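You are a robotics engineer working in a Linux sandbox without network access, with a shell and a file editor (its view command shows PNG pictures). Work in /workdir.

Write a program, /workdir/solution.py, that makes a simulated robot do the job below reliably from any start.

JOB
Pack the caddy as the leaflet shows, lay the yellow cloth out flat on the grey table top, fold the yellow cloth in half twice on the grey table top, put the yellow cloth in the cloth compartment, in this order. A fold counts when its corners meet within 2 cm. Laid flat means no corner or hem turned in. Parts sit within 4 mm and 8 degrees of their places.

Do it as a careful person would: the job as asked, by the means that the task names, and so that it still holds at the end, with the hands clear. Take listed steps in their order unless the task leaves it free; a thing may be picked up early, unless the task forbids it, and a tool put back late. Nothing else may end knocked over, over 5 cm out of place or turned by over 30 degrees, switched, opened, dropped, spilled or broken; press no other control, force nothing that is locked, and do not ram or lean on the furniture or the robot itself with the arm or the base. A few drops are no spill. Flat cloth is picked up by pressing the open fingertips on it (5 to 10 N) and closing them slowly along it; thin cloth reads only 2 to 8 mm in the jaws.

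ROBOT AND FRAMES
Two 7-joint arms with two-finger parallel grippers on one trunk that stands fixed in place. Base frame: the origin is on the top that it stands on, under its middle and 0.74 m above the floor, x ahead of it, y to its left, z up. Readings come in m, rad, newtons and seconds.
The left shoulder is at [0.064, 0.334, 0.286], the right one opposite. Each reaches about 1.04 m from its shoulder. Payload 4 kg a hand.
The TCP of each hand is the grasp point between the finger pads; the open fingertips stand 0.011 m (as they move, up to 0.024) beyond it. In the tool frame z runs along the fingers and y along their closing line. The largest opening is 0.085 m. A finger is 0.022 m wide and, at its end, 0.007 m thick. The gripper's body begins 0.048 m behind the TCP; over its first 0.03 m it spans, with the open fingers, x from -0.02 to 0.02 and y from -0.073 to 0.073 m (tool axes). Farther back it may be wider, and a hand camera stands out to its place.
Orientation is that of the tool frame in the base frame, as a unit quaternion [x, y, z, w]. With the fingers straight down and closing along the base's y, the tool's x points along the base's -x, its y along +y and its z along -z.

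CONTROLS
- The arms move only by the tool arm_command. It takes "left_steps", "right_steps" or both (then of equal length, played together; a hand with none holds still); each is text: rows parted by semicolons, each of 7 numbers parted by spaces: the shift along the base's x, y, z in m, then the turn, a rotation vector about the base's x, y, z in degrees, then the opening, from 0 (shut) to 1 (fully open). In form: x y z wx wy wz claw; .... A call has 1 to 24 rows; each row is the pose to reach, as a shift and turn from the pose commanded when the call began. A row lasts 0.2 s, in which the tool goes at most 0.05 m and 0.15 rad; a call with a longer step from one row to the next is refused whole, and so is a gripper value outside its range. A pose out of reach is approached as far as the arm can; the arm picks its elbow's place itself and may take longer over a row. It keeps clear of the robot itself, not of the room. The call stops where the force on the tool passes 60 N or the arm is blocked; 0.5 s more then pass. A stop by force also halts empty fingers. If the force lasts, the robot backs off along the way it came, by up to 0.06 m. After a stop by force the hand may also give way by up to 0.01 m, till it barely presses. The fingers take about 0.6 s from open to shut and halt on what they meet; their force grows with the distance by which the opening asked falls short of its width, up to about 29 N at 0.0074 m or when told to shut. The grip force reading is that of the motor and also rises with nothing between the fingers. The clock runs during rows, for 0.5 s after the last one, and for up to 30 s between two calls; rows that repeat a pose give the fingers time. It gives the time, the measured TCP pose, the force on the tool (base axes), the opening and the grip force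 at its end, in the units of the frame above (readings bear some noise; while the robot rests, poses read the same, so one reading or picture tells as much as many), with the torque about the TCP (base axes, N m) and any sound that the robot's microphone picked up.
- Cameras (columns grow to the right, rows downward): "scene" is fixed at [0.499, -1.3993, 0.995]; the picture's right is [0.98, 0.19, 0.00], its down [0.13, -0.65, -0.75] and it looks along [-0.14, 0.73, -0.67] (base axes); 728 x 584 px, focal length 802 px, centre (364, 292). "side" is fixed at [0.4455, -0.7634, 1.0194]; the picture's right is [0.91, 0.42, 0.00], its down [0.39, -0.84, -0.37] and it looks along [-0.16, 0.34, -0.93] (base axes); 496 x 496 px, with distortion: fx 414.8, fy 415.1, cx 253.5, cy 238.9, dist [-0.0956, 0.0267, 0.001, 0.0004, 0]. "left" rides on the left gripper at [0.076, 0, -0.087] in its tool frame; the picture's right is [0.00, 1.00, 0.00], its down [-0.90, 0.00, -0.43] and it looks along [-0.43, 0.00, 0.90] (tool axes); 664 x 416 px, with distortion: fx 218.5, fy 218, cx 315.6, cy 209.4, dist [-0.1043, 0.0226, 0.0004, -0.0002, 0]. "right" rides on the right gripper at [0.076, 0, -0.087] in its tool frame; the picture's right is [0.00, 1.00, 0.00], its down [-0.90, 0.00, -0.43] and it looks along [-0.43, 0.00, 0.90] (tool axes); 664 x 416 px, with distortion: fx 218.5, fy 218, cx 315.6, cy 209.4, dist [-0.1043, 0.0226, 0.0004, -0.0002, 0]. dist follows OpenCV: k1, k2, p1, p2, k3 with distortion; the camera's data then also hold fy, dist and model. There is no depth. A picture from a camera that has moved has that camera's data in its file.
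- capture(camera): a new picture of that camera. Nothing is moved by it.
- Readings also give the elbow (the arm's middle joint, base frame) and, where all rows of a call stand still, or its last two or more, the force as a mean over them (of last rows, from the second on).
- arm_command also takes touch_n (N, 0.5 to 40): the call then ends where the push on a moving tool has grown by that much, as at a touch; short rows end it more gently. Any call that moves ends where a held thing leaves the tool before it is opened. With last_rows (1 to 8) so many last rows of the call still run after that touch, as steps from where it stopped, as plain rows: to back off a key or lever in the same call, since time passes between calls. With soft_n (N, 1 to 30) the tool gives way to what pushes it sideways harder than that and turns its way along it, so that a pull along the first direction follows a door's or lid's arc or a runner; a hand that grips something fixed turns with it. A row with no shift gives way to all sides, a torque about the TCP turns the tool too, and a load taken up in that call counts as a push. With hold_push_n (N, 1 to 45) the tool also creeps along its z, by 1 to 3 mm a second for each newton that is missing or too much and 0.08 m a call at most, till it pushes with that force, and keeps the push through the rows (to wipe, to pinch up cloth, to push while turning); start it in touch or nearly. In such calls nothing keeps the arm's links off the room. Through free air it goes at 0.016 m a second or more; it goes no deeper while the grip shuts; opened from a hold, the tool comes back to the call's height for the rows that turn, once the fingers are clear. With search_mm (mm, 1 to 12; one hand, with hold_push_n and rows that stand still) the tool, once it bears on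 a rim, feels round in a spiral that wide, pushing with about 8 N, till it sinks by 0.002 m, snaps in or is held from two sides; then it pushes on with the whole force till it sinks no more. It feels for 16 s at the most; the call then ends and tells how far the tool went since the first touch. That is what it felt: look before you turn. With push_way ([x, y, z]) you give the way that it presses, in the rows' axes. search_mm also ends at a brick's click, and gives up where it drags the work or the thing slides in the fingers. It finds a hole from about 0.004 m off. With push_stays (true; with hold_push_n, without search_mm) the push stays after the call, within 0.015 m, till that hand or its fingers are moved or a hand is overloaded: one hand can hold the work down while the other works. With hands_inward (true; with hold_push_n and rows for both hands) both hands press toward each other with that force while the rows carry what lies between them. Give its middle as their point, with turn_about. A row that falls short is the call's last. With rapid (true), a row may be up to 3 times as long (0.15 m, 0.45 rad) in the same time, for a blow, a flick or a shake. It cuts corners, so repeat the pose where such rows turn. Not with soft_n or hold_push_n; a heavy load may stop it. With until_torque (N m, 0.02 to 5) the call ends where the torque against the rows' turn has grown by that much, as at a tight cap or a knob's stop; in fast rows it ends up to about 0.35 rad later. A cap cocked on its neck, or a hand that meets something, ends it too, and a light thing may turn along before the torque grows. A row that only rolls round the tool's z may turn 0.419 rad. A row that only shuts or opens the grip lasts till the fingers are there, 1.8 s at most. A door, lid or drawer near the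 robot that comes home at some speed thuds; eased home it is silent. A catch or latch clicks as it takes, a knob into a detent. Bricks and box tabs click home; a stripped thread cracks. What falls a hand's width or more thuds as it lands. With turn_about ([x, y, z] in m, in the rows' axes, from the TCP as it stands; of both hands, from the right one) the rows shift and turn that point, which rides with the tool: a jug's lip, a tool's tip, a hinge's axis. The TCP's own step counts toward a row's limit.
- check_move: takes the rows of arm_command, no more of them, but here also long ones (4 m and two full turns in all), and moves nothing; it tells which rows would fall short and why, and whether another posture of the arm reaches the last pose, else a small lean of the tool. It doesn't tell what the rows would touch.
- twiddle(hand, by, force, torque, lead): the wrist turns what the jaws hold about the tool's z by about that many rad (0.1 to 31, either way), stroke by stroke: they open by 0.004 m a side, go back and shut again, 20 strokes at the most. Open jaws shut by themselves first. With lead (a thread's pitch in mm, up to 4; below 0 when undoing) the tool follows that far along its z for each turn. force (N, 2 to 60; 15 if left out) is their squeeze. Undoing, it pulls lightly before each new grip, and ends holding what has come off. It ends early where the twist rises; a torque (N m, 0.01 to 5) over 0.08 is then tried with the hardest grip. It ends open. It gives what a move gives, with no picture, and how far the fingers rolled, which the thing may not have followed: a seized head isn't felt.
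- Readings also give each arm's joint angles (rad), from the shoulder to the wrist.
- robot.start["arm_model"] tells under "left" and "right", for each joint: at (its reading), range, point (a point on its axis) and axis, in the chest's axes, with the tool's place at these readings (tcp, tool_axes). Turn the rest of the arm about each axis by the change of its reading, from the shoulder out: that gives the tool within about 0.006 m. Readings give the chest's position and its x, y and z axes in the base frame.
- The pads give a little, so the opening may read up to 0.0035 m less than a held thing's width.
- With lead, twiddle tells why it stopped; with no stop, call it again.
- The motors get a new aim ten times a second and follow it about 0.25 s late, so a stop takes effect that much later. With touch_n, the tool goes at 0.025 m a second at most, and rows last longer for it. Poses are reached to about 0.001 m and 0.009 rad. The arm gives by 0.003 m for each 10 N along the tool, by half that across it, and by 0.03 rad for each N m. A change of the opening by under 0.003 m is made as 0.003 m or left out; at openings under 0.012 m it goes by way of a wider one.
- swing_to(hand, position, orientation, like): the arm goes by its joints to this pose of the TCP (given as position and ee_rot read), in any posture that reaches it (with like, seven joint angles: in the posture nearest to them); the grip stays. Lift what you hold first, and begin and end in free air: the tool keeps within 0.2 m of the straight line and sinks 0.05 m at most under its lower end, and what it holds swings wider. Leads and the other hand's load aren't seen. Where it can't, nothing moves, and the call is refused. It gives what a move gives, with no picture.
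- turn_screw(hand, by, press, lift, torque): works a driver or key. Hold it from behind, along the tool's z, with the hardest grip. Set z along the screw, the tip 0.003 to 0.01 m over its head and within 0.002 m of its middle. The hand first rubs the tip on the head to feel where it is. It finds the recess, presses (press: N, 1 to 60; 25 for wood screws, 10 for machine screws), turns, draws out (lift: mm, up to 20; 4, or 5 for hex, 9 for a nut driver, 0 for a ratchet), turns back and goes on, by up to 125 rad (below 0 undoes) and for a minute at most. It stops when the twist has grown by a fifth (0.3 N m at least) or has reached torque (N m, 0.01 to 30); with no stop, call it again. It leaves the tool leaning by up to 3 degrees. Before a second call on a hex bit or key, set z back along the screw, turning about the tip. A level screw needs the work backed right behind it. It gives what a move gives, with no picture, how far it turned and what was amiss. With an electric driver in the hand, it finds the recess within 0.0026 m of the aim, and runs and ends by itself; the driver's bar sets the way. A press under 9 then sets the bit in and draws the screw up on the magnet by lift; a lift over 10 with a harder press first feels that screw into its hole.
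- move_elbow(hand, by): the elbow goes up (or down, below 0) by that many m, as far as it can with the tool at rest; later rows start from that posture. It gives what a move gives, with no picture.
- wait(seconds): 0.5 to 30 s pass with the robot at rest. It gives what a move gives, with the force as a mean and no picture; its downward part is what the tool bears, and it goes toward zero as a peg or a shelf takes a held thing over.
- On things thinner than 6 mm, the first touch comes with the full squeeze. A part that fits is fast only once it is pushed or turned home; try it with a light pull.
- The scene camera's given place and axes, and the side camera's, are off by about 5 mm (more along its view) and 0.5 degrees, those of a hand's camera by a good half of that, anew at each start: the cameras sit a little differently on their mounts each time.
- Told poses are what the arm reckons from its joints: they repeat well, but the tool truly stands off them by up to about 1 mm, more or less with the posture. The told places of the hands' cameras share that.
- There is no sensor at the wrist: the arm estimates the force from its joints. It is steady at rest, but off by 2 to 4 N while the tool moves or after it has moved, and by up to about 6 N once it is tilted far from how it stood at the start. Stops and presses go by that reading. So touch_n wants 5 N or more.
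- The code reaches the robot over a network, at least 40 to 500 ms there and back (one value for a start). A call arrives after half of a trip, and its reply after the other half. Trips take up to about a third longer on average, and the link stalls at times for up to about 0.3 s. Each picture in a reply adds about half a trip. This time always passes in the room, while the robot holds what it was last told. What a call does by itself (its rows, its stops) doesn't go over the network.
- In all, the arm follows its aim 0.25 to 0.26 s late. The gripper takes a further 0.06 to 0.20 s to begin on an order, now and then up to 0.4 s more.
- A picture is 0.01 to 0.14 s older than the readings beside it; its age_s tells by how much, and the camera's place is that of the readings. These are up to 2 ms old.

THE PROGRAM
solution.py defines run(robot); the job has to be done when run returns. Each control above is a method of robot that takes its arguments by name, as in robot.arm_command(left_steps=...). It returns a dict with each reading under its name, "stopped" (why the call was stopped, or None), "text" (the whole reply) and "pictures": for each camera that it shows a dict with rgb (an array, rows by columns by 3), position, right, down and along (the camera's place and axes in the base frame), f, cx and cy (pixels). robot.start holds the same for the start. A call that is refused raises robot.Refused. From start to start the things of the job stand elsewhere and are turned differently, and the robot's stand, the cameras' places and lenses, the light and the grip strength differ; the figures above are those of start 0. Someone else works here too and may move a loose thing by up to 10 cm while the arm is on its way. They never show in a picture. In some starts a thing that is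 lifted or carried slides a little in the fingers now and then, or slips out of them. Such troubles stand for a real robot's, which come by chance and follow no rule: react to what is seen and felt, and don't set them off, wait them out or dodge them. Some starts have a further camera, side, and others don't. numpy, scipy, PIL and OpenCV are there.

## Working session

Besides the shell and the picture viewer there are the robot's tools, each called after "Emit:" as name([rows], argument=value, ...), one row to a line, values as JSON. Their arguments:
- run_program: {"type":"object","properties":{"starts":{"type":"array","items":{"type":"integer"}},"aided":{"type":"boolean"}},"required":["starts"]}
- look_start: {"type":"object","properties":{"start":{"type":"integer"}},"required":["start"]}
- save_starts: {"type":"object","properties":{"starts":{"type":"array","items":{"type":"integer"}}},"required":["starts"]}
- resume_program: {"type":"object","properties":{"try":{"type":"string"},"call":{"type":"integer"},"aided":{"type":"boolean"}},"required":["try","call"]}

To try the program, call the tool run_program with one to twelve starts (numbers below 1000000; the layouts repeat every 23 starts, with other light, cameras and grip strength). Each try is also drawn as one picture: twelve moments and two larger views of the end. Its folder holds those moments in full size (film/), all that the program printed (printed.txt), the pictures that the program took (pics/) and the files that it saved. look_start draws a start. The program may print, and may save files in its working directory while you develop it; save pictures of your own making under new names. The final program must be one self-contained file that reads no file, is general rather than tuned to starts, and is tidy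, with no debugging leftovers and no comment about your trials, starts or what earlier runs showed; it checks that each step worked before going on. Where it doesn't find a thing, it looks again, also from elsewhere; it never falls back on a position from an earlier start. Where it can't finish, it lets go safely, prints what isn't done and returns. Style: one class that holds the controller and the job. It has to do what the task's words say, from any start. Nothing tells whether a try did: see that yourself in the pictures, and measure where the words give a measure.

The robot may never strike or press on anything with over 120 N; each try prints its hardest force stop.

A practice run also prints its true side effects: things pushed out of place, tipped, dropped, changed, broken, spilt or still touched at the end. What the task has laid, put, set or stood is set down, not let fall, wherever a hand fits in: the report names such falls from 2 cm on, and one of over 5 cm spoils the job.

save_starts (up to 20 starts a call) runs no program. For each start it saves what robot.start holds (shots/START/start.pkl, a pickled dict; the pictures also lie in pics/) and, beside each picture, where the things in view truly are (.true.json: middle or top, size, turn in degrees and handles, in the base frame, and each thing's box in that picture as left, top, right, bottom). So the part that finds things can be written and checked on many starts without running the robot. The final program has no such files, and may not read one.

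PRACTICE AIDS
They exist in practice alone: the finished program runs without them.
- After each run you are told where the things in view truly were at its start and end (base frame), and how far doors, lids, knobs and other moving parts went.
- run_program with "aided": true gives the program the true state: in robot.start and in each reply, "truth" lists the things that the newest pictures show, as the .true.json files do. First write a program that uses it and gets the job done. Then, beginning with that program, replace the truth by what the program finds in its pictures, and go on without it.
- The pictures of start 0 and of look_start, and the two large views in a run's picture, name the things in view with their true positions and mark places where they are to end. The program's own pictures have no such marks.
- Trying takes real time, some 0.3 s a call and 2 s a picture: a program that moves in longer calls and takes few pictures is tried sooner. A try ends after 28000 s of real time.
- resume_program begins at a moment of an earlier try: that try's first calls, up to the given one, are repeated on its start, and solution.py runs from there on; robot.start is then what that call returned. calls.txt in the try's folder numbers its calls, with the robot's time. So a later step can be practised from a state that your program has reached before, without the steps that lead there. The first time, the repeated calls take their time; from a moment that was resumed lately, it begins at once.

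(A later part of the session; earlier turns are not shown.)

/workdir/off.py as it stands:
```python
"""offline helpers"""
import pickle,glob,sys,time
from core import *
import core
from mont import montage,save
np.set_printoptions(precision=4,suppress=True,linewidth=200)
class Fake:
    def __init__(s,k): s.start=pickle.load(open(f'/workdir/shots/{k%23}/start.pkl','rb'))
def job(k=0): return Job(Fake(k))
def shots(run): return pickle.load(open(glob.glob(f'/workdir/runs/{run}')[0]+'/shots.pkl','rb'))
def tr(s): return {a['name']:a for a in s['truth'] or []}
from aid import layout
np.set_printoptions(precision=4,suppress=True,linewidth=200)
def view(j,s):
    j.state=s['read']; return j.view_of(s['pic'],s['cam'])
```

Emit:
run_program(starts=[1,2,4,5,6,8,9,10,11,12], aided=true)

```text
start 1: the program ran to its end; ended at 278 s after 123 calls; force stops 0; side effects: none; picture: runs/035_start1/film.png
truly, at the start (base frame, m): optics caddy middle [0.478, -0.413, 0.014], turned -44.0 degrees; air blower middle [0.458, -0.642, 0.049], turned -95.0 degrees; lens cleaner bottle middle [0.391, -0.681, 0.044], turned -72.0 degrees; swab tube middle [0.394, -0.546, 0.04], turned 126.0 degrees; lens brush middle [0.202, -0.426, 0.037], turned -111.0 degrees; magnifying loupe middle [0.222, -0.365, 0.022], turned 23.0 degrees; blue cover glass pot middle [0.315, -0.522, 0.018], turned 127.0 degrees; orange cover glass pot middle [0.558, -0.744, 0.018], turned -14.0 degrees; yellow cloth middle [0.204, -0.168, 0.019], its own corners [[0.109, -0.147, 0.001], [0.204, -0.171, 0.001], [0.333, -0.166, 0.001], [0.2, -0.229, 0.001]], 21% lying open; grey table top top [0.354, -0.212, 0.0], turned -45.0 degrees; cloth compartment top [0.433, -0.37, 0.006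], turned -44.0 degrees; leaflet middle [0.634, -0.201, 0.133], turned -47.0 degrees
truly, at the end (base frame, m): optics caddy middle [0.478, -0.413, 0.014], turned -44.0 degrees; air blower middle [0.458, -0.642, 0.049], turned -95.0 degrees; lens cleaner bottle middle [0.391, -0.681, 0.044], turned -72.0 degrees; swab tube middle [0.394, -0.546, 0.04], turned 126.0 degrees; lens brush middle [0.202, -0.426, 0.037], turned -111.0 degrees; magnifying loupe middle [0.222, -0.365, 0.022], turned 23.0 degrees; blue cover glass pot middle [0.315, -0.522, 0.018], turned 127.0 degrees; orange cover glass pot middle [0.558, -0.744, 0.018], turned -14.0 degrees; yellow cloth middle [0.254, -0.004, 0.004], its own corners [[0.143, -0.122, 0.001], [0.113, 0.126, 0.002], [0.393, 0.141, 0.003], [0.39, -0.145, 0.001]], 91% lying open; grey table top top [0.354, -0.212, 0.0], turned -45.0 degrees; cloth compartment top [0.433, -0.37, 0.006], turned -44.0 degrees
S0 t41 a0.21 [0, 2] span 0.263 fwd-105  | S1 t84 a0.39 [1, 2] span 0.209 fwd0  | S2 t120 a0.84 [0, 1] span 0.189 fwd180  | S3 t159 a0.89 [2, 3] span 0.196 fwd0  | S4 t204 a0.94 [0, 1] span 0.191 fwd180  | S5 t238 a0.85 [2, 3] span 0.198 fwd0  | S6 t277 a0.91

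start 2: the program ran to its end; ended at 304 s after 128 calls; force stops 0; side effects: none; picture: runs/035_start2/film.png
truly, at the start (base frame, m): optics caddy middle [0.52, -0.48, 0.014], turned -46.0 degrees; air blower middle [0.425, -0.676, 0.049], turned 179.0 degrees; lens cleaner bottle middle [0.289, -0.316, 0.044], turned 128.0 degrees; swab tube middle [0.555, -0.712, 0.04], turned -31.0 degrees; lens brush middle [0.444, -0.753, 0.037], turned -32.0 degrees; magnifying loupe middle [0.169, -0.417, 0.022], turned -127.0 degrees; blue cover glass pot middle [0.262, -0.418, 0.018], turned -128.0 degrees; orange cover glass pot middle [0.317, -0.618, 0.018], turned 142.0 degrees; yellow cloth middle [0.078, -0.177, 0.015], its own corners [[0.008, -0.116, 0.001], [0.103, -0.154, 0.011], [0.208, -0.211, 0.001], [0.091, -0.271, 0.001]], 23% lying open; grey table top top [0.354, -0.212, 0.0], turned -45.0 degrees; cloth compartment top [0.477, -0.435, 0.006], turned -46.0 degrees; leaflet middle [0.598, -0.152, 0.133], turned -47.0 degrees
truly, at the end (base frame, m): optics caddy middle [0.52, -0.48, 0.014], turned -46.0 degrees; air blower middle [0.425, -0.676, 0.049], turned 179.0 degrees; lens cleaner bottle middle [0.289, -0.316, 0.044], turned 128.0 degrees; swab tube middle [0.555, -0.712, 0.04], turned -31.0 degrees; lens brush middle [0.444, -0.753, 0.037], turned -32.0 degrees; magnifying loupe middle [0.169, -0.417, 0.022], turned -127.0 degrees; blue cover glass pot middle [0.262, -0.418, 0.018], turned -128.0 degrees; orange cover glass pot middle [0.317, -0.618, 0.018], turned 142.0 degrees; yellow cloth middle [0.269, 0.001, 0.004], its own corners [[0.206, 0.134, 0.001], [0.406, 0.139, 0.003], [0.407, -0.134, 0.005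], [0.18, -0.137, 0.001]], 84% lying open; grey table top top [0.354, -0.212, 0.0], turned -45.0 degrees; cloth compartment top [0.477, -0.435, 0.006], turned -46.0 degrees
S0 t42 a0.22 [2] span 0.000 fwd-90  | S1 t95 a0.40 [0, 2] span 0.368 fwd0  | S2 t138 a0.48 [0, 3] span 0.212 fwd180  | S3 t176 a0.79 [1, 2] span 0.198 fwd0  | S4 t212 a0.82 [1, 2] span 0.199 fwd0  | S5 t254 a0.84 [1, 2] span 0.201 fwd0  | S6 t303 a0.85

start 4: the program ran to its end; ended at 260 s after 112 calls; force stops 0; side effects: none; picture: runs/035_start4/film.png
truly, at the start (base frame, m): optics caddy middle [0.51, -0.428, 0.014], turned -43.0 degrees; air blower middle [0.586, -0.728, 0.049], turned 102.0 degrees; lens cleaner bottle middle [0.38, -0.513, 0.044], turned 51.0 degrees; swab tube middle [0.49, -0.661, 0.04], turned 163.0 degrees; lens brush middle [0.348, -0.3, 0.037], turned -99.0 degrees; magnifying loupe middle [0.302, -0.489, 0.022], turned -118.0 degrees; blue cover glass pot middle [0.194, -0.457, 0.018], turned -148.0 degrees; orange cover glass pot middle [0.408, -0.575, 0.018], turned -14.0 degrees; yellow cloth middle [0.179, -0.233, 0.017], its own corners [[0.105, -0.177, 0.001], [0.201, -0.192, 0.015], [0.313, -0.252, 0.001], [0.159, -0.301, 0.001]], 24% lying open; grey table top top [0.354, -0.212, 0.0], turned -45.0 degrees; cloth compartment top [0.465, -0.386, 0.006], turned -43.0 degrees; leaflet middle [0.59, -0.125, 0.133], turned -45.0 degrees
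truly, at the end (base frame, m): optics caddy middle [0.51, -0.428, 0.014], turned -43.0 degrees; air blower middle [0.586, -0.728, 0.049], turned 102.0 degrees; lens cleaner bottle middle [0.38, -0.513, 0.044], turned 51.0 degrees; swab tube middle [0.49, -0.661, 0.04], turned 163.0 degrees; lens brush middle [0.348, -0.3, 0.037], turned -99.0 degrees; magnifying loupe middle [0.302, -0.489, 0.022], turned -118.0 degrees; blue cover glass pot middle [0.194, -0.457, 0.018], turned -148.0 degrees; orange cover glass pot middle [0.408, -0.575, 0.018], turned -14.0 degrees; yellow cloth middle [0.301, -0.048, 0.007], its own corners [[0.389, -0.141, 0.001], [0.141, -0.142, 0.001], [0.385, -0.109, 0.001], [0.38, 0.118, 0.008]], 42% lying open; grey table top top [0.354, -0.212, 0.0], turned -45.0 degrees; cloth compartment top [0.465, -0.386, 0.006], turned -43.0 degrees
S0 t40 a0.24 [0, 2] span 0.000 fwd0 FAIL | S1 t50 a0.23 [3] span 0.000 fwd-90  | S2 t107 a0.37 [1, 3] span 0.000 fwd0 FAIL | S3 t131 a0.36 [1, 3] span 0.370 fwd0  | S4 t179 a0.40 [0, 1] span 0.213 fwd180  | S5 t217 a0.43 [2, 3] span 0.213 fwd0  | S6 t260 a0.41

start 5: the program ran to its end; ended at 311 s after 127 calls; force stops 0; side effects: none; picture: runs/035_start5/film.png
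truly, at the start (base frame, m): optics caddy middle [0.548, -0.486, 0.014], turned 133.0 degrees; air blower middle [0.5, -0.669, 0.049], turned -67.0 degrees; lens cleaner bottle middle [0.324, -0.576, 0.044], turned -158.0 degrees; swab tube middle [0.438, -0.599, 0.04], turned 111.0 degrees; lens brush middle [0.275, -0.471, 0.037], turned -96.0 degrees; magnifying loupe middle [0.241, -0.37, 0.022], turned 165.0 degrees; blue cover glass pot middle [0.39, -0.674, 0.018], turned 20.0 degrees; orange cover glass pot middle [0.639, -0.719, 0.018], turned -130.0 degrees; yellow cloth middle [0.17, -0.23, 0.016], its own corners [[0.115, -0.227, 0.001], [0.176, -0.221, 0.001], [0.299, -0.22, 0.001], [0.159, -0.3, 0.001]], 23% lying open; grey table top top [0.354, -0.212, 0.0], turned -45.0 degrees; cloth compartment top [0.59, -0.532, 0.006], turned 133.0 degrees; leaflet middle [0.619, -0.211, 0.133], turned -41.0 degrees
truly, at the end (base frame, m): optics caddy middle [0.548, -0.486, 0.014], turned 133.0 degrees; air blower middle [0.5, -0.669, 0.049], turned -67.0 degrees; lens cleaner bottle middle [0.324, -0.576, 0.044], turned -158.0 degrees; swab tube middle [0.438, -0.599, 0.04], turned 111.0 degrees; lens brush middle [0.275, -0.471, 0.037], turned -96.0 degrees; magnifying loupe middle [0.241, -0.37, 0.022], turned 165.0 degrees; blue cover glass pot middle [0.39, -0.674, 0.018], turned 20.0 degrees; orange cover glass pot middle [0.639, -0.719, 0.018], turned -130.0 degrees; yellow cloth middle [0.256, -0.037, 0.007], its own corners [[0.374, -0.181, 0.006], [0.094, -0.144, 0.001], [0.209, 0.094, 0.001], [0.373, 0.077, 0.001]], 76% lying open; grey table top top [0.354, -0.212, 0.0], turned -45.0 degrees; cloth compartment top [0.59, -0.532, 0.006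], turned 133.0 degrees
S0 t40 a0.22 [3] span 0.000 fwd-90  | S1 t89 a0.50 [3] span 0.000 fwd-90  | S2 t146 a0.54 [3] span 0.000 fwd-90  | S3 t193 a0.53 [1, 3] span 0.369 fwd0  | S4 t233 a0.44 [0, 1] span 0.203 fwd165  | S5 t272 a0.44 [0, 3] span 0.217 fwd0  | S6 t310 a0.76

start 6: the program ran to its end; ended at 280 s after 123 calls; force stops 0; side effects: none; picture: runs/035_start6/film.png
truly, at the start (base frame, m): optics caddy middle [0.532, -0.46, 0.014], turned -45.0 degrees; air blower middle [0.535, -0.745, 0.049], turned -173.0 degrees; lens cleaner bottle middle [0.463, -0.64, 0.044], turned 133.0 degrees; swab tube middle [0.384, -0.512, 0.04], turned -163.0 degrees; lens brush middle [0.236, -0.466, 0.037], turned -119.0 degrees; magnifying loupe middle [0.131, -0.394, 0.022], turned 152.0 degrees; blue cover glass pot middle [0.305, -0.569, 0.018], turned 68.0 degrees; orange cover glass pot middle [0.295, -0.34, 0.018], turned -112.0 degrees; yellow cloth middle [0.118, -0.204, 0.017], its own corners [[0.025, -0.216, 0.001], [0.093, -0.181, 0.001], [0.237, -0.16, 0.001], [0.152, -0.244, 0.001]], 21% lying open; grey table top top [0.354, -0.212, 0.0], turned -45.0 degrees; cloth compartment top [0.489, -0.416, 0.006], turned -45.0 degrees; leaflet middle [0.6, -0.172, 0.133], turned -47.0 degrees
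truly, at the end (base frame, m): optics caddy middle [0.532, -0.46, 0.014], turned -45.0 degrees; air blower middle [0.535, -0.745, 0.049], turned -173.0 degrees; lens cleaner bottle middle [0.463, -0.64, 0.044], turned 133.0 degrees; swab tube middle [0.384, -0.512, 0.04], turned -163.0 degrees; lens brush middle [0.236, -0.466, 0.037], turned -119.0 degrees; magnifying loupe middle [0.131, -0.394, 0.022], turned 152.0 degrees; blue cover glass pot middle [0.305, -0.569, 0.018], turned 68.0 degrees; orange cover glass pot middle [0.295, -0.34, 0.018], turned -112.0 degrees; yellow cloth middle [0.276, -0.044, 0.005], its own corners [[0.405, 0.118, 0.022], [0.187, 0.007, 0.011], [0.205, -0.229, 0.02], [0.195, -0.022, 0.004]], 43% lying open; grey table top top [0.354, -0.212, 0.0], turned -45.0 degrees; cloth compartment top [0.489, -0.416, 0.006], turned -45.0 degrees; leaflet middle [0.6, -0.172, 0.133], turned -47.0 degrees
S0 t33 a0.20 [2] span 0.000 fwd90  | S1 t79 a0.27 [0, 3] span 0.214 fwd0  | S2 t133 a0.67 [2, 3] span 0.000 fwd0 FAIL | S3 t143 a0.67 [0, 3] span 0.204 fwd0  | S4 t179 a0.74 [2, 3] span 0.181 fwd180  | S5 t214 a0.73 [0, 2] span 0.371 fwd-30  | S6 t279 a0.41

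start 8: the program ran to its end; ended at 117 s after 51 calls; force stops 0; side effects: none; picture: runs/035_start8/film.png
truly, at the start (base frame, m): optics caddy middle [0.501, -0.44, 0.014], turned -47.0 degrees; air blower middle [0.644, -0.646, 0.049], turned 70.0 degrees; lens cleaner bottle middle [0.356, -0.508, 0.044], turned -176.0 degrees; swab tube middle [0.228, -0.43, 0.04], turned -159.0 degrees; lens brush middle [0.451, -0.688, 0.037], turned -91.0 degrees; magnifying loupe middle [0.321, -0.588, 0.022], turned -53.0 degrees; blue cover glass pot middle [0.209, -0.365, 0.018], turned -42.0 degrees; orange cover glass pot middle [0.376, -0.654, 0.018], turned -74.0 degrees; yellow cloth middle [0.145, -0.167, 0.018], its own corners [[0.084, -0.135, 0.001], [0.142, -0.139, 0.008], [0.267, -0.221, 0.001], [0.146, -0.207, 0.004]], 19% lying open; grey table top top [0.354, -0.212, 0.0], turned -45.0 degrees; cloth compartment top [0.459, -0.394, 0.006], turned -47.0 degrees; leaflet middle [0.669, -0.234, 0.133], turned -50.0 degrees
truly, at the end (base frame, m): optics caddy middle [0.501, -0.44, 0.014], turned -47.0 degrees; air blower middle [0.644, -0.646, 0.049], turned 70.0 degrees; lens cleaner bottle middle [0.356, -0.508, 0.044], turned -176.0 degrees; swab tube middle [0.228, -0.43, 0.04], turned -159.0 degrees; lens brush middle [0.451, -0.688, 0.037], turned -91.0 degrees; magnifying loupe middle [0.321, -0.588, 0.022], turned -53.0 degrees; blue cover glass pot middle [0.209, -0.365, 0.018], turned -42.0 degrees; orange cover glass pot middle [0.376, -0.654, 0.018], turned -74.0 degrees; yellow cloth middle [0.252, -0.006, 0.002], its own corners [[0.39, 0.141, 0.001], [0.111, 0.127, 0.001], [0.124, -0.151, 0.008], [0.393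, -0.141, 0.001]], 97% lying open; grey table top top [0.354, -0.212, 0.0], turned -45.0 degrees; cloth compartment top [0.459, -0.394, 0.006], turned -47.0 degrees
S0 t40 a0.19 [2] span 0.000 fwd-90  | S1 t85 a0.33 [0, 3] span 0.203 fwd0  | S2 t117 a0.97

start 9: the program ran to its end; ended at 102 s after 49 calls; force stops 0; side effects: none; picture: runs/035_start9/film.png
truly, at the start (base frame, m): optics caddy middle [0.518, -0.438, 0.014], turned -48.0 degrees; air blower middle [0.532, -0.684, 0.049], turned 76.0 degrees; lens cleaner bottle middle [0.212, -0.45, 0.044], turned -111.0 degrees; swab tube middle [0.479, -0.723, 0.04], turned 127.0 degrees; lens brush middle [0.271, -0.471, 0.037], turned 41.0 degrees; magnifying loupe middle [0.207, -0.537, 0.022], turned -85.0 degrees; blue cover glass pot middle [0.465, -0.636, 0.018], turned -145.0 degrees; orange cover glass pot middle [0.396, -0.555, 0.018], turned -142.0 degrees; yellow cloth middle [0.143, -0.167, 0.019], its own corners [[0.059, -0.178, 0.001], [0.142, -0.197, 0.001], [0.278, -0.154, 0.001], [0.154, -0.221, 0.001]], 21% lying open; grey table top top [0.354, -0.212, 0.0], turned -45.0 degrees; cloth compartment top [0.477, -0.392, 0.006], turned -48.0 degrees; leaflet middle [0.646, -0.212, 0.133], turned -51.0 degrees
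truly, at the end (base frame, m): optics caddy middle [0.518, -0.438, 0.014], turned -48.0 degrees; air blower middle [0.532, -0.684, 0.049], turned 76.0 degrees; lens cleaner bottle middle [0.212, -0.45, 0.044], turned -111.0 degrees; swab tube middle [0.479, -0.723, 0.04], turned 127.0 degrees; lens brush middle [0.271, -0.471, 0.037], turned 41.0 degrees; magnifying loupe middle [0.207, -0.537, 0.022], turned -85.0 degrees; blue cover glass pot middle [0.465, -0.636, 0.018], turned -145.0 degrees; orange cover glass pot middle [0.396, -0.555, 0.018], turned -142.0 degrees; yellow cloth middle [0.143, -0.167, 0.019], its own corners [[0.059, -0.178, 0.001], [0.142, -0.197, 0.001], [0.278, -0.154, 0.001], [0.154, -0.221, 0.001]], 21% lying open; grey table top top [0.354, -0.212, 0.0], turned -45.0 degrees; cloth compartment top [0.477, -0.392, 0.006], turned -48.0 degrees
S0 t40 a0.21 [0, 2] span 0.000 fwd0 FAIL | S1 t50 a0.21 [0, 2] span 0.000 fwd0 FAIL | S2 t59 a0.21 [0, 2] span 0.000 fwd0 FAIL | S3 t70 a0.21 [0, 2] span 0.000 fwd0 FAIL | S4 t81 a0.21 [0, 2] span 0.000 fwd0 FAIL | S5 t92 a0.21 [0, 2] span 0.000 fwd0 FAIL | S6 t101 a0.21

start 10: the program ran to its end; ended at 288 s after 119 calls; force stops 0; side effects: none; picture: runs/035_start10/film.png
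truly, at the start (base frame, m): optics caddy middle [0.411, -0.376, 0.014], turned -43.0 degrees; air blower middle [0.587, -0.709, 0.049], turned -5.0 degrees; lens cleaner bottle middle [0.244, -0.449, 0.044], turned -147.0 degrees; swab tube middle [0.284, -0.53, 0.04], turned 171.0 degrees; lens brush middle [0.486, -0.725, 0.037], turned 168.0 degrees; magnifying loupe middle [0.356, -0.573, 0.022], turned 50.0 degrees; blue cover glass pot middle [0.412, -0.653, 0.018], turned 136.0 degrees; orange cover glass pot middle [0.624, -0.533, 0.018], turned -45.0 degrees; yellow cloth middle [0.145, -0.157, 0.017], its own corners [[0.065, -0.112, 0.001], [0.135, -0.14, 0.001], [0.273, -0.175, 0.001], [0.136, -0.218, 0.001]], 22% lying open; grey table top top [0.354, -0.212, 0.0], turned -45.0 degrees; cloth compartment top [0.366, -0.334, 0.006], turned -43.0 degrees; leaflet middle [0.571, -0.115, 0.133], turned -42.0 degrees
truly, at the end (base frame, m): optics caddy middle [0.411, -0.376, 0.014], turned -43.0 degrees; air blower middle [0.587, -0.709, 0.049], turned -5.0 degrees; lens cleaner bottle middle [0.244, -0.449, 0.044], turned -147.0 degrees; swab tube middle [0.284, -0.53, 0.04], turned 171.0 degrees; lens brush middle [0.486, -0.725, 0.037], turned 168.0 degrees; magnifying loupe middle [0.356, -0.573, 0.022], turned 50.0 degrees; blue cover glass pot middle [0.412, -0.653, 0.018], turned 136.0 degrees; orange cover glass pot middle [0.624, -0.533, 0.018], turned -45.0 degrees; yellow cloth middle [0.161, -0.032, 0.003], its own corners [[0.076, 0.156, 0.013], [0.064, -0.116, 0.001], [0.335, -0.145, 0.011], [0.063, -0.117, 0.004]], 49% lying open; grey table top top [0.354, -0.212, 0.0], turned -45.0 degrees; cloth compartment top [0.366, -0.334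, 0.006], turned -43.0 degrees
S0 t44 a0.21 [2] span 0.000 fwd-90  | S1 t99 a0.38 [0, 2] span 0.363 fwd0  | S2 t153 a0.46 [2, 3] span 0.215 fwd180  | S3 t192 a0.47 [0, 1] span 0.205 fwd90  | S4 t234 a0.46 [0, 3] span 0.000 fwd0 FAIL | S5 t241 a0.47 [0, 1] span 0.206 fwd180  | S6 t287 a0.47

start 11: the program ran to its end; ended at 297 s after 110 calls; force stops 0; side effects: none; picture: runs/035_start11/film.png
truly, at the start (base frame, m): optics caddy middle [0.477, -0.429, 0.014], turned -43.0 degrees; air blower middle [0.28, -0.481, 0.049], turned -8.0 degrees; lens cleaner bottle middle [0.452, -0.686, 0.044], turned 139.0 degrees; swab tube middle [0.381, -0.656, 0.04], turned -22.0 degrees; lens brush middle [0.527, -0.665, 0.037], turned 41.0 degrees; magnifying loupe middle [0.181, -0.444, 0.022], turned -2.0 degrees; blue cover glass pot middle [0.343, -0.607, 0.018], turned -133.0 degrees; orange cover glass pot middle [0.663, -0.68, 0.018], turned -84.0 degrees; yellow cloth middle [0.16, -0.147, 0.017], its own corners [[0.073, -0.16, 0.001], [0.14, -0.139, 0.001], [0.288, -0.116, 0.001], [0.18, -0.174, 0.012]], 19% lying open; grey table top top [0.354, -0.212, 0.0], turned -45.0 degrees; cloth compartment top [0.432, -0.386, 0.006], turned -43.0 degrees; leaflet middle [0.601, -0.227, 0.133], turned -46.0 degrees
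truly, at the end (base frame, m): optics caddy middle [0.477, -0.429, 0.014], turned -43.0 degrees; air blower middle [0.28, -0.481, 0.049], turned -8.0 degrees; lens cleaner bottle middle [0.452, -0.686, 0.044], turned 139.0 degrees; swab tube middle [0.381, -0.656, 0.04], turned -22.0 degrees; lens brush middle [0.527, -0.665, 0.037], turned 41.0 degrees; magnifying loupe middle [0.181, -0.444, 0.022], turned -2.0 degrees; blue cover glass pot middle [0.343, -0.607, 0.018], turned -133.0 degrees; orange cover glass pot middle [0.663, -0.68, 0.018], turned -84.0 degrees; yellow cloth middle [0.208, -0.033, 0.003], its own corners [[0.065, 0.106, 0.003], [0.068, -0.174, 0.003], [0.329, -0.162, 0.027], [0.311, 0.099, 0.004]], 94% lying open; grey table top top [0.354, -0.212, 0.0], turned -45.0 degrees; cloth compartment top [0.432, -0.386, 0.006], turned -43.0 degrees
S0 t44 a0.19 [0, 2] span 0.207 fwd0  | S1 t95 a0.32 [0, 1] span 0.164 fwd165  | S2 t137 a0.64 [1, 2] span 0.000 fwd180 FAIL | S3 t162 a0.61 [1, 2] span 0.204 fwd180  | S4 t213 a0.91 [0, 1] span 0.199 fwd180  | S5 t258 a0.95 [0, 1] span 0.198 fwd180  | S6 t296 a0.94

start 12: the program ran to its end; ended at 116 s after 65 calls; force stops 0; side effects: none; picture: runs/035_start12/film.png
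truly, at the start (base frame, m): optics caddy middle [0.52, -0.439, 0.014], turned -47.0 degrees; air blower middle [0.649, -0.655, 0.049], turned -101.0 degrees; lens cleaner bottle middle [0.267, -0.437, 0.044], turned 1.0 degrees; swab tube middle [0.18, -0.441, 0.04], turned -17.0 degrees; lens brush middle [0.328, -0.527, 0.037], turned -32.0 degrees; magnifying loupe middle [0.197, -0.368, 0.022], turned 10.0 degrees; blue cover glass pot middle [0.237, -0.503, 0.018], turned 150.0 degrees; orange cover glass pot middle [0.448, -0.645, 0.018], turned 112.0 degrees; yellow cloth middle [0.196, -0.173, 0.018], its own corners [[0.107, -0.186, 0.001], [0.173, -0.155, 0.001], [0.326, -0.14, 0.001], [0.212, -0.205, 0.007]], 20% lying open; grey table top top [0.354, -0.212, 0.0], turned -45.0 degrees; cloth compartment top [0.478, -0.394, 0.006], turned -47.0 degrees; leaflet middle [0.58, -0.13, 0.133], turned -45.0 degrees
truly, at the end (base frame, m): optics caddy middle [0.52, -0.439, 0.014], turned -47.0 degrees; air blower middle [0.649, -0.655, 0.049], turned -101.0 degrees; lens cleaner bottle middle [0.267, -0.437, 0.044], turned 1.0 degrees; swab tube middle [0.18, -0.441, 0.04], turned -17.0 degrees; lens brush middle [0.328, -0.527, 0.037], turned -32.0 degrees; magnifying loupe middle [0.197, -0.368, 0.022], turned 10.0 degrees; blue cover glass pot middle [0.237, -0.503, 0.018], turned 150.0 degrees; orange cover glass pot middle [0.448, -0.645, 0.018], turned 112.0 degrees; yellow cloth middle [0.192, 0.154, 0.006], its own corners [[0.073, 0.171, 0.001], [0.077, 0.107, 0.006], [0.318, 0.042, 0.002], [0.252, 0.107, 0.001]], 41% lying open; grey table top top [0.354, -0.212, 0.0], turned -45.0 degrees; cloth compartment top [0.478, -0.394, 0.006],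 turned -47.0 degrees
S0 t40 a0.19 [0, 2] span 0.202 fwd90  | S1 t90 a0.42 [1, 2] span 0.000 fwd180 FAIL | S2 t96 a0.41 [1, 2] span 0.000 fwd180 FAIL | S3 t101 a0.41 [1, 2] span 0.000 fwd180 FAIL | S4 t106 a0.41 [1, 2] span 0.000 fwd180 FAIL | S5 t111 a0.41 [1, 2] span 0.000 fwd180 FAIL | S6 t116 a0.41
```

```bash
cd /workdir && python3 sv.py 7 200 035/1,2,4,5,6,8,10,11 && grep -h "stopped" runs/035_start*/log.txt | sed -E 's/.*(stopped.*)/\1/' | sed -E 's/row [0-9]+/row N/' | cut -c1-80| sort | uniq -c | sort -rn | head; grep -h -o "ev=0.3[3-9]" runs/035*/log.txt | sort | uniq -c; grep -h -B1 -E "\] (swing|move_)" runs/035_start[26]/log.txt | cut -c1-170 | head -30
```

```text
     34 stopped in row N (right hand): the force on the tool changed by as much as was a
     20 stopped in row N (left hand): the force on the tool changed by as much as was as
     36 ev=0.33
     38 ev=0.34
     43 ev=0.35
     34 ev=0.36
     11 ev=0.37
      6 ev=0.38
      3 ev=0.39
[1] move_ t=2 rt=2 l n=1 p=[0.5438, -0.0002, 0.32] F=[0.3, -0.5, 0.3] w=0.0851 g=0.0 q=[0.6, 0.7, 0.1, 0.8, -0.0, 1.6, 2.6] ev=0.33 
--
[6]  t=14 rt=4 r n=12 p=[0.2874, -0.1176, 0.36] F=[-0.2, -0.3, 0.5] w=0.0851 g=0.0 q=[0.1, 0.0, -0.7, 1.7, 0.0, 1.4, -1.5] ev=-0.19 
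[7] swing t=17 rt=4 r n=1 p=[0.2872, -0.1176, 0.3599] F=[-1.0, 0.4, -0.1] w=0.0851 g=0.0 q=[0.1, 0.0, -0.7, 1.7, 0.0, 1.4, -1.5] ev=-0.19 
--
[20]  t=48 rt=5 r n=13 p=[0.3469, -0.3732, 0.3601] F=[-1.2, 0.5, -1.1] w=0.0851 g=0.1 q=[-0.7, -0.0, -0.5, 1.7, -0.0, 1.5, -0.8] ev=-0.20 
[21] swing t=51 rt=4 r n=1 p=[0.347, -0.3735, 0.3601] F=[-1.3, 0.7, -1.1] w=0.0851 g=0.0 q=[-0.3, -0.1, -0.1, 1.7, -0.0, 1.5, -0.8] ev=-0.21 
--
[36]  t=92 rt=4 r n=13 p=[0.208, -0.066, 0.3396] F=[0.7, -0.3, -0.5] w=0.0851 g=0.1 q=[0.4, 0.0, -0.7, 1.8, 0.0, 1.4, -0.3] ev=-0.20 
[37] swing t=95 rt=3 r n=1 p=[0.2082, -0.066, 0.3394] F=[0.5, -0.2, -0.3] w=0.0851 g=0.0 q=[0.4, 0.0, -0.7, 1.8, 0.0, 1.4, -0.3] ev=-0.20 
--
[52]  t=133 rt=3 r n=7 p=[0.1882, -0.042, 0.3395] F=[0.5, -0.7, -0.4] w=0.0851 g=0.1 q=[0.2, 0.1, -0.9, 1.7, 0.1, 1.4, -0.4] ev=-0.18 
[53] swing t=136 rt=4 r n=1 p=[0.1884, -0.0417, 0.339] F=[-1.6, -0.2, -1.8] w=0.0851 g=0.1 q=[1.0, 0.0, -0.2, 1.7, 0.0, 1.4, -0.4] ev=-0.18 
--
[100]  t=244 rt=7 r n=8 p=[0.3749, -0.1153, 0.0239] F=[0.1, 3.2, 1.6] w=0.0396 g=0.0 q=[0.3, 0.7, -0.4, 2.1, 0.5, 0.5, 1.9] ev=0.05 
[101] move_ t=245 rt=4 l n=1 p=[0.3742, 0.1148, 0.0248] F=[-0.2, -1.0, 0.9] w=0.0405 g=0.1 q=[0.5, 0.7, -0.1, 2.1, 0.1, 0.4, 2.2] ev=0.35 
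--
[107]  t=262 rt=4 r n=14 p=[0.3771, -0.1119, 0.1132] F=[-1.3, 0.6, -0.2] w=0.0367 g=0.0 q=[0.2, 0.5, -0.6, 2.0, 0.4, 0.8, 2.1] ev=-0.02 
[108] move_ t=263 rt=1 l n=1 p=[0.3725, 0.1181, 0.1128] F=[-0.1, -1.4, 0.7] w=0.0372 g=0.0 q=[0.4, 0.4, -0.2, 2.0, 0.1, 0.7, 2.4] ev=0.34 
--
[109]  t=265 rt=2 r n=3 p=[0.3782, -0.1117, 0.0369] F=[0.5, 0.0, 1.3] w=0.0367 g=0.0 q=[0.3, 0.7, -0.5, 2.0, 0.6, 0.5, 2.0] ev=0.04 
[110] move_ t=266 rt=1 l n=1 p=[0.3724, 0.1178, 0.038] F=[-0.1, -0.6, 0.8] w=0.0372 g=0.1 q=[0.5, 0.6, -0.1, 2.1, 0.2, 0.5, 2.3] ev=0.35 
--
[120]  t=289 rt=8 r n=8 p=[0.3772, -0.1158, 0.0238] F=[0.1, 3.2, 2.6] w=0.0407 g=0.4 q=[0.2, 0.7, -0.6, 2.1, 0.8, 0.5, 1.8] ev=0.04 
[121] move_ t=290 rt=3 l n=1 p=[0.3772, 0.1162, 0.0235] F=[-0.2, -3.7, 3.0] w=0.0405 g=0.1 q=[0.4, 0.7, -0.2, 2.1, 0.3, 0.4, 2.2] ev=0.37 
--
[122]  t=291 rt=5 r n=3 p=[0.3777, -0.117, 0.1426] F=[-0.4, 0.0, -1.0] w=0.0405 g=0.1 q=[0.0, 0.5, -0.8, 2.0, 0.5, 0.9, 2.0] ev=-0.05 
[123] move_ t=292 rt=1 l n=1 p=[0.3774, 0.1175, 0.1427] F=[-0.3, -1.4, -0.2] w=0.0405 g=0.0 q=[0.3, 0.4, -0.4, 2.0, 0.2, 0.8, 2.3] ev=0.36 
--
[126]  t=301 rt=4 r n=17 p=[0.2259, -0.0118, 0.3405] F=[0.2, 0.3, -0.3] w=0.0847 g=0.2 q=[0.6, 0.1, -0.5, 1.6, 0.1, 1.4, -0.4] ev=-0.14 
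```

View /workdir/v/a.png

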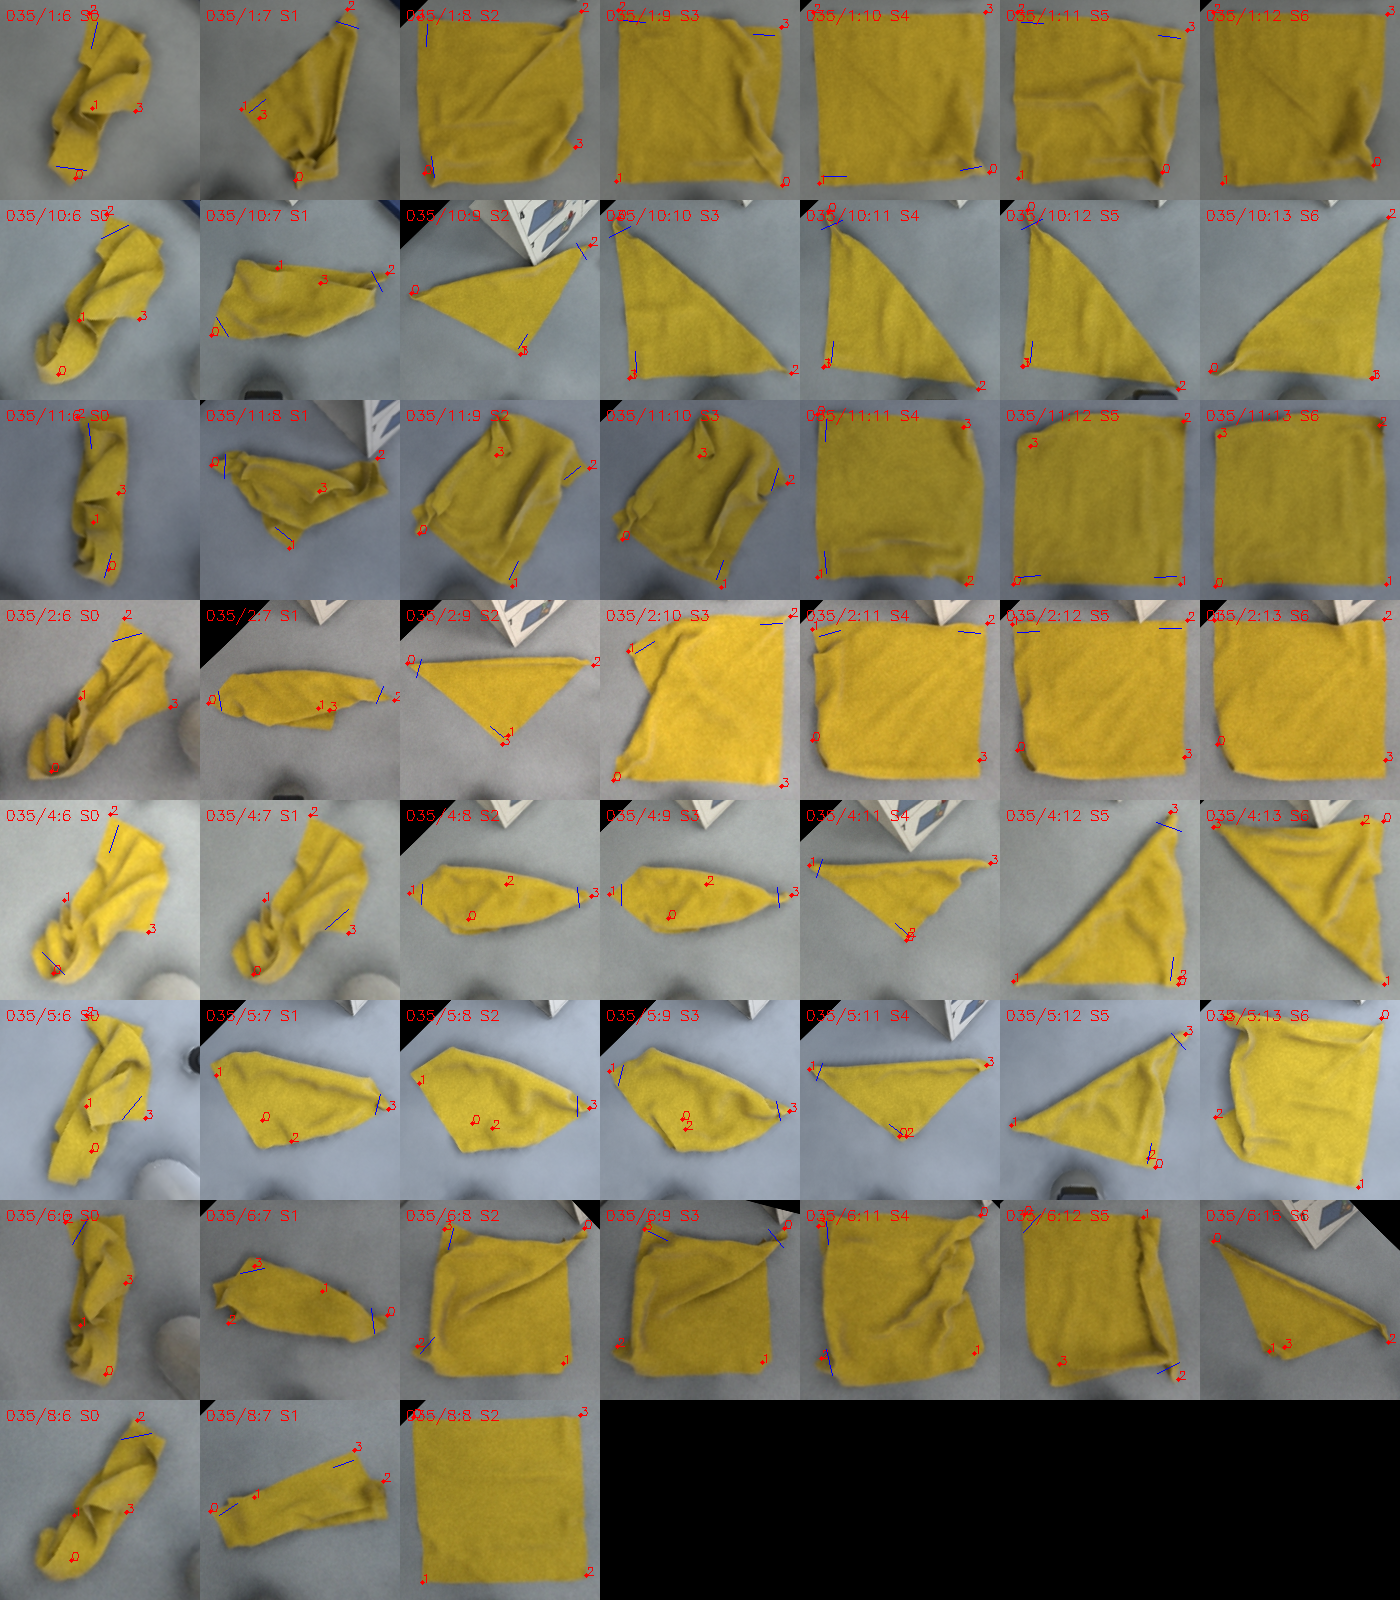

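```bash
cd /workdir && ls runs/035_start2/film/ runs/035_start11/film | tr '\n' ' '; grep -A26 "cap 11 right S4" runs/035_start2/log.txt | cut -c1-110; for k in 9 12; do grep -A7 "right S2" runs/035_start$k/log.txt | cut -c1-200; done;  grep -A14 "right S2" runs/035_start4/log.txt | cut -c1-130
```

```text
runs/035_start11/film: 00_0s.png 01_19s.png 02_41s.png 03_61s.png 04_82s.png 05_102s.png 06_129s.png 07_154s.png 08_185s.png 09_223s.png 10_262s.png 11_297s.png  runs/035_start2/film/: 00_0s.png 01_22s.png 02_43s.png 03_61s.png 04_78s.png 05_98s.png 06_127s.png 07_156s.png 08_186s.png 09_222s.png 10_263s.png 11_304s.png [88] cap 11 right S4 ([[0.202, 0.143, 0.001], [0.381, 0.143, 0.003], [0.391, -0.138, 0.001], [0.17, -0.126, 0.
[89]  t=217 rt=5 l n=14 p=[0.2993, 0.1661, 0.3597] F=[0.1, -0.6, 0.5] w=0.04 g=0.1 q=[0.7, -0.1, 0.1, 1.7, 0.0
[89]  t=217 rt=5 r n=14 p=[0.3531, -0.0867, 0.152] F=[-0.9, 1.3, -0.5] w=0.044 g=0.1 q=[0.5, 0.4, -0.3, 2.0, 0
[90]  t=220 rt=4 l n=14 p=[0.3749, 0.1149, 0.1127] F=[0.2, -0.2, 1.0] w=0.0372 g=0.1 q=[0.6, 0.4, 0.0, 2.0, -0
[90]  t=220 rt=4 r n=14 p=[0.3767, -0.1088, 0.1127] F=[-2.1, 0.2, 0.6] w=0.0361 g=0.1 q=[0.3, 0.5, -0.4, 2.0, 
[91]  t=222 rt=2 l n=4 p=[0.3758, 0.1156, 0.0265] F=[0.0, -0.8, 0.3] w=0.0372 g=0.0 q=[0.6, 0.6, 0.0, 2.1, -0.
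[91]  t=222 rt=2 r n=4 p=[0.3762, -0.1102, 0.0259] F=[-0.3, 0.5, 1.0] w=0.0361 g=0.0 q=[0.4, 0.7, -0.3, 2.1, 0
[92]  t=223 rt=4 l n=2 p=[0.3763, 0.1152, 0.0236] F=[-1.0, -0.4, 7.5] w=0.0372 g=0.8 q=[0.6, 0.6, 0.0, 2.1, -0
[92]  t=223 rt=4 r n=2 p=[0.3767, -0.1096, 0.0244] F=[-1.7, -0.2, 6.9] w=0.0363 g=0.0 q=[0.4, 0.7, -0.3, 2.1, 
[93]  t=226 rt=9 l n=8 p=[0.3803, 0.0985, 0.0252] F=[0.1, 2.3, 7.8] w=0.0024 g=6.6 q=[0.6, 0.7, 0.0, 2.0, -0.0
[93]  t=226 rt=9 r n=8 p=[0.3793, -0.0922, 0.0255] F=[0.0, -4.7, 9.1] w=0.002 g=26.6 q=[0.5, 0.7, -0.3, 2.0, 0
[94]  t=227 rt=4 l n=2 p=[0.3803, 0.0986, 0.0254] F=[0.3, 0.3, 1.3] w=0.0024 g=7.1 q=[0.6, 0.7, 0.0, 2.0, -0.0
[94]  t=227 rt=4 r n=2 p=[0.3777, -0.0915, 0.0259] F=[1.4, -1.9, 0.6] w=0.002 g=26.3 q=[0.4, 0.7, -0.3, 2.0, 0
[95]  t=231 rt=16 l n=15 p=[0.2408, 0.0935, 0.3394] F=[-1.1, -1.1, 0.1] w=0.0024 g=6.7 q=[0.8, -0.0, -0.1, 1.8
[95]  t=231 rt=16 r n=15 p=[0.2393, -0.0939, 0.3386] F=[0.7, -0.9, -0.8] w=0.002 g=26.6 q=[0.3, -0.0, -0.6, 1.
[96]  t=234 rt=7 l n=24 p=[0.2416, 0.1021, 0.3401] F=[-0.5, -3.2, -0.9] w=0.0024 g=7.2 q=[0.8, -0.0, -0.1, 1.8
[96]  t=234 rt=7 r n=24 p=[0.2395, -0.103, 0.3386] F=[-0.9, 1.8, 0.4] w=0.002 g=27.2 q=[0.3, -0.0, -0.5, 1.8, 
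[97]  t=234 rt=3 l n=1 p=[0.2411, 0.0991, 0.3387] F=[-0.1, -1.8, 0.1] w=0.0024 g=7.1 q=[0.8, -0.0, -0.1, 1.8, 
[97]  t=234 rt=3 r n=1 p=[0.2392, -0.0997, 0.3382] F=[-0.4, -1.8, 0.1] w=0.002 g=26.8 q=[0.3, -0.0, -0.5, 1.8,
[98]  t=236 rt=8 l n=5 p=[0.0942, 0.0988, 0.3388] F=[-0.7, -1.1, 0.5] w=0.0024 g=6.4 q=[0.9, -0.2, -0.4, 1.9, 
[98]  t=236 rt=8 r n=5 p=[0.0906, -0.0987, 0.3385] F=[2.4, 1.4, 0.3] w=0.002 g=26.2 q=[0.5, -0.2, -0.7, 1.9, -
[99]  t=242 rt=22 l n=22 p=[0.3784, 0.098, 0.0272] F=[-1.0, -0.5, 1.4] w=0.0024 g=6.6 q=[0.6, 0.7, -0.1, 2.0, 
[99]  t=242 rt=22 r n=22 p=[0.3768, -0.0984, 0.0275] F=[-2.2, 1.2, 0.3] w=0.002 g=26.9 q=[0.4, 0.7, -0.4, 2.0,
[100]  t=244 rt=7 l n=8 p=[0.3745, 0.1149, 0.025] F=[0.0, -0.9, 0.9] w=0.0405 g=0.1 q=[0.5, 0.7, -0.1, 2.1, 0.
[100]  t=244 rt=7 r n=8 p=[0.3749, -0.1153, 0.0239] F=[0.1, 3.2, 1.6] w=0.0396 g=0.0 q=[0.3, 0.7, -0.4, 2.1, 0
[101] move_ t=245 rt=4 l n=1 p=[0.3742, 0.1148, 0.0248] F=[-0.2, -1.0, 0.9] w=0.0405 g=0.1 q=[0.5, 0.7, -0.1, 
[102]  t=247 rt=4 l n=3 p=[0.3738, 0.1154, 0.1458] F=[1.1, -2.0, 0.4] w=0.0405 g=0.1 q=[0.5, 0.4, -0.2, 2.0, 0
[29] cap 8 right S2 ([[0.059, -0.178, 0.001], [0.142, -0.197, 0.001], [0.278, -0.154, 0.001], [0.154, -0.221, 0.001]], 0.21)
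[30]  t=66 rt=5 l n=3 p=[0.299, 0.1664, 0.3599] F=[0.0, 0.9, 1.8] w=0.0403 g=0.1 q=[0.7, -0.1, 0.1, 1.7, 0.0, 1.5, 0.8] ev=0.28 
[30]  t=66 rt=5 r n=3 p=[0.1431, -0.1812, 0.3404] F=[-1.0, -0.1, -0.5] w=0.04 g=0.1 q=[1.0, -0.3, -0.0, 2.0, -0.0, 1.5, -0.2] ev=-0.33 
[31]  t=67 rt=2 l n=3 p=[0.2986, 0.1662, 0.4796] F=[-1.2, 0.1, -0.9] w=0.0403 g=0.0 q=[0.7, -0.0, 0.1, 1.3, 0.0, 1.8, 0.8] ev=0.28 
[31]  t=67 rt=2 r n=3 p=[0.1427, -0.182, 0.4603] F=[0.8, -0.7, -0.2] w=0.04 g=0.0 q=[1.0, -0.3, -0.0, 1.6, -0.0, 1.8, -0.3] ev=-0.32 
[32]  t=68 rt=1 l n=3 p=[0.2995, 0.1668, 0.3604] F=[-0.5, -0.8, 0.9] w=0.0403 g=0.1 q=[0.7, -0.1, 0.1, 1.7, 0.0, 1.5, 0.8] ev=0.28 
[33]  t=70 rt=2 r n=3 p=[0.1438, -0.1805, 0.3394] F=[-0.2, -0.1, 0.5] w=0.0853 g=0.1 q=[1.0, -0.3, -0.0, 2.0, -0.0, 1.5, -0.2] ev=-0.33 
[34] cap 9 right S3 ([[0.059, -0.178, 0.001], [0.142, -0.197, 0.001], [0.278, -0.154, 0.001], [0.154, -0.221, 0.001]], 0.21)
[49] cap 8 right S2 ([[0.073, 0.171, 0.001], [0.077, 0.107, 0.006], [0.318, 0.042, 0.002], [0.252, 0.107, 0.001]], 0.41)
[50]  t=98 rt=3 l n=3 p=[0.2992, 0.1665, 0.4806] F=[-0.8, -0.7, 0.8] w=0.0403 g=0.1 q=[0.2, -0.0, -0.4, 1.3, -0.0, 1.8, 0.9] ev=0.27 
[50]  t=98 rt=3 r n=3 p=[0.184, 0.1338, 0.3395] F=[1.2, 0.4, -0.3] w=0.0403 g=0.1 q=[1.0, 0.4, -0.4, 1.2, 0.2, 1.5, -0.7] ev=-0.02 
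[51]  t=100 rt=3 l n=3 p=[0.2999, 0.1675, 0.55] F=[3.4, 4.5, 15.1] w=0.0403 g=0.1 q=[0.2, 0.1, -0.4, 1.0, 0.0, 2.1, 0.8] ev=0.29 
[51]  t=100 rt=3 r n=3 p=[0.1822, 0.1322, 0.411] F=[-3.5, -2.9, -18.7] w=0.0403 g=0.0 q=[1.1, 0.5, -0.4, 1.0, 0.2, 1.8, -0.7] ev=-0.01 
[52]  t=101 rt=1 r n=2 p=[0.1872, 0.1317, 0.3492] F=[0.6, 0.1, -0.6] w=0.0853 g=0.1 q=[1.0, 0.4, -0.4, 1.2, 0.2, 1.5, -0.7] ev=-0.02 
[53] cap 9 right S3 ([[0.073, 0.171, 0.001], [0.077, 0.107, 0.006], [0.318, 0.042, 0.002], [0.252, 0.107, 0.001]], 0.41)
[54]  t=104 rt=3 l n=3 p=[0.2991, 0.1663, 0.5428] F=[-0.8, 1.6, -0.7] w=0.0403 g=0.1 q=[0.2, 0.0, -0.4, 1.0, 0.0, 2.1, 0.8] ev=0.29 
[44] cap 8 right S2 ([[0.194, 0.028, 0.014], [0.245, 0.143, 0.001], [0.263, -0.047, 0.001], [0.24, -0.213, 0.001]], 0.38)
[45]  t=110 rt=3 l n=7 p=[0.2425, 0.1192, 0.1122] F=[-0.7, 0.1, 0.4] w=0.0405 g=0.2 q=[0.6, 0.3, -0.3, 2.3, 0.2, 0.6, 0.5] ev=0.31
[45]  t=110 rt=3 r n=7 p=[0.2371, -0.1804, 0.1143] F=[1.8, 2.1, 0.4] w=0.0405 g=0.1 q=[0.5, 0.4, -0.6, 2.3, 0.5, 0.9, 0.2] ev=-0.0
[46]  t=112 rt=5 l n=4 p=[0.2432, 0.1186, 0.0269] F=[-0.9, -0.5, 0.7] w=0.0405 g=0.1 q=[0.7, 0.6, -0.1, 2.4, 0.4, 0.2, 0.4] ev=0.2
[46]  t=112 rt=5 r n=4 p=[0.2376, -0.1806, 0.0288] F=[0.4, 1.8, 0.6] w=0.0405 g=0.1 q=[0.6, 0.7, -0.4, 2.3, 0.8, 0.6, -0.1] ev=0.0
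[47]  t=113 rt=3 l n=2 p=[0.2435, 0.1185, 0.0236] F=[-1.1, -0.9, 6.3] w=0.0405 g=0.8 q=[0.8, 0.6, -0.1, 2.4, 0.4, 0.2, 0.4] ev=0.2
[47]  t=113 rt=3 r n=2 p=[0.2378, -0.1814, 0.0249] F=[0.0, 0.1, 1.3] w=0.0405 g=0.0 q=[0.7, 0.7, -0.4, 2.4, 0.8, 0.6, -0.1] ev=0.0
[48]  t=121 rt=33 l n=9 p=[0.2441, 0.1184, 0.0252] F=[-1.7, -1.8, 8.8] w=0.0 g=9.4 q=[0.7, 0.6, -0.1, 2.4, 0.4, 0.2, 0.4] ev=0.29 
[48]  t=121 rt=33 r n=9 p=[0.2379, -0.1823, 0.0265] F=[-0.4, 1.4, 8.0] w=0.0085 g=16.1 q=[0.7, 0.7, -0.4, 2.4, 0.8, 0.6, -0.1] ev=
[49]  t=122 rt=6 l n=2 p=[0.2439, 0.1185, 0.0262] F=[-1.1, -1.2, 0.3] w=0.0 g=10.3 q=[0.7, 0.6, -0.1, 2.4, 0.4, 0.2, 0.4] ev=0.29 
[49]  t=122 rt=6 r n=2 p=[0.2379, -0.1822, 0.0288] F=[-1.4, 1.9, 0.5] w=0.0027 g=3.2 q=[0.7, 0.6, -0.4, 2.4, 0.8, 0.6, -0.1] ev=0.
[50]  t=124 rt=6 l n=3 p=[0.244, 0.1185, 0.0262] F=[-1.2, -1.2, 0.3] w=0.0401 g=0.1 q=[0.7, 0.6, -0.1, 2.4, 0.4, 0.2, 0.4] ev=0.29
[50]  t=124 rt=6 r n=3 p=[0.2378, -0.1822, 0.0286] F=[-1.3, 1.9, 0.1] w=0.0401 g=0.1 q=[0.7, 0.6, -0.4, 2.4, 0.8, 0.6, -0.1] ev=0.
[51]  t=125 rt=2 l n=3 p=[0.2429, 0.1187, 0.1465] F=[-0.2, 0.3, -0.7] w=0.0401 g=0.0 q=[0.5, 0.2, -0.4, 2.3, 0.1, 0.7, 0.6] ev=0.3
[51]  t=125 rt=2 r n=3 p=[0.2379, -0.1821, 0.1481] F=[0.4, 2.2, -2.1] w=0.0401 g=0.2 q=[0.4, 0.3, -0.7, 2.2, 0.4, 1.0, 0.3] ev=-0.
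```

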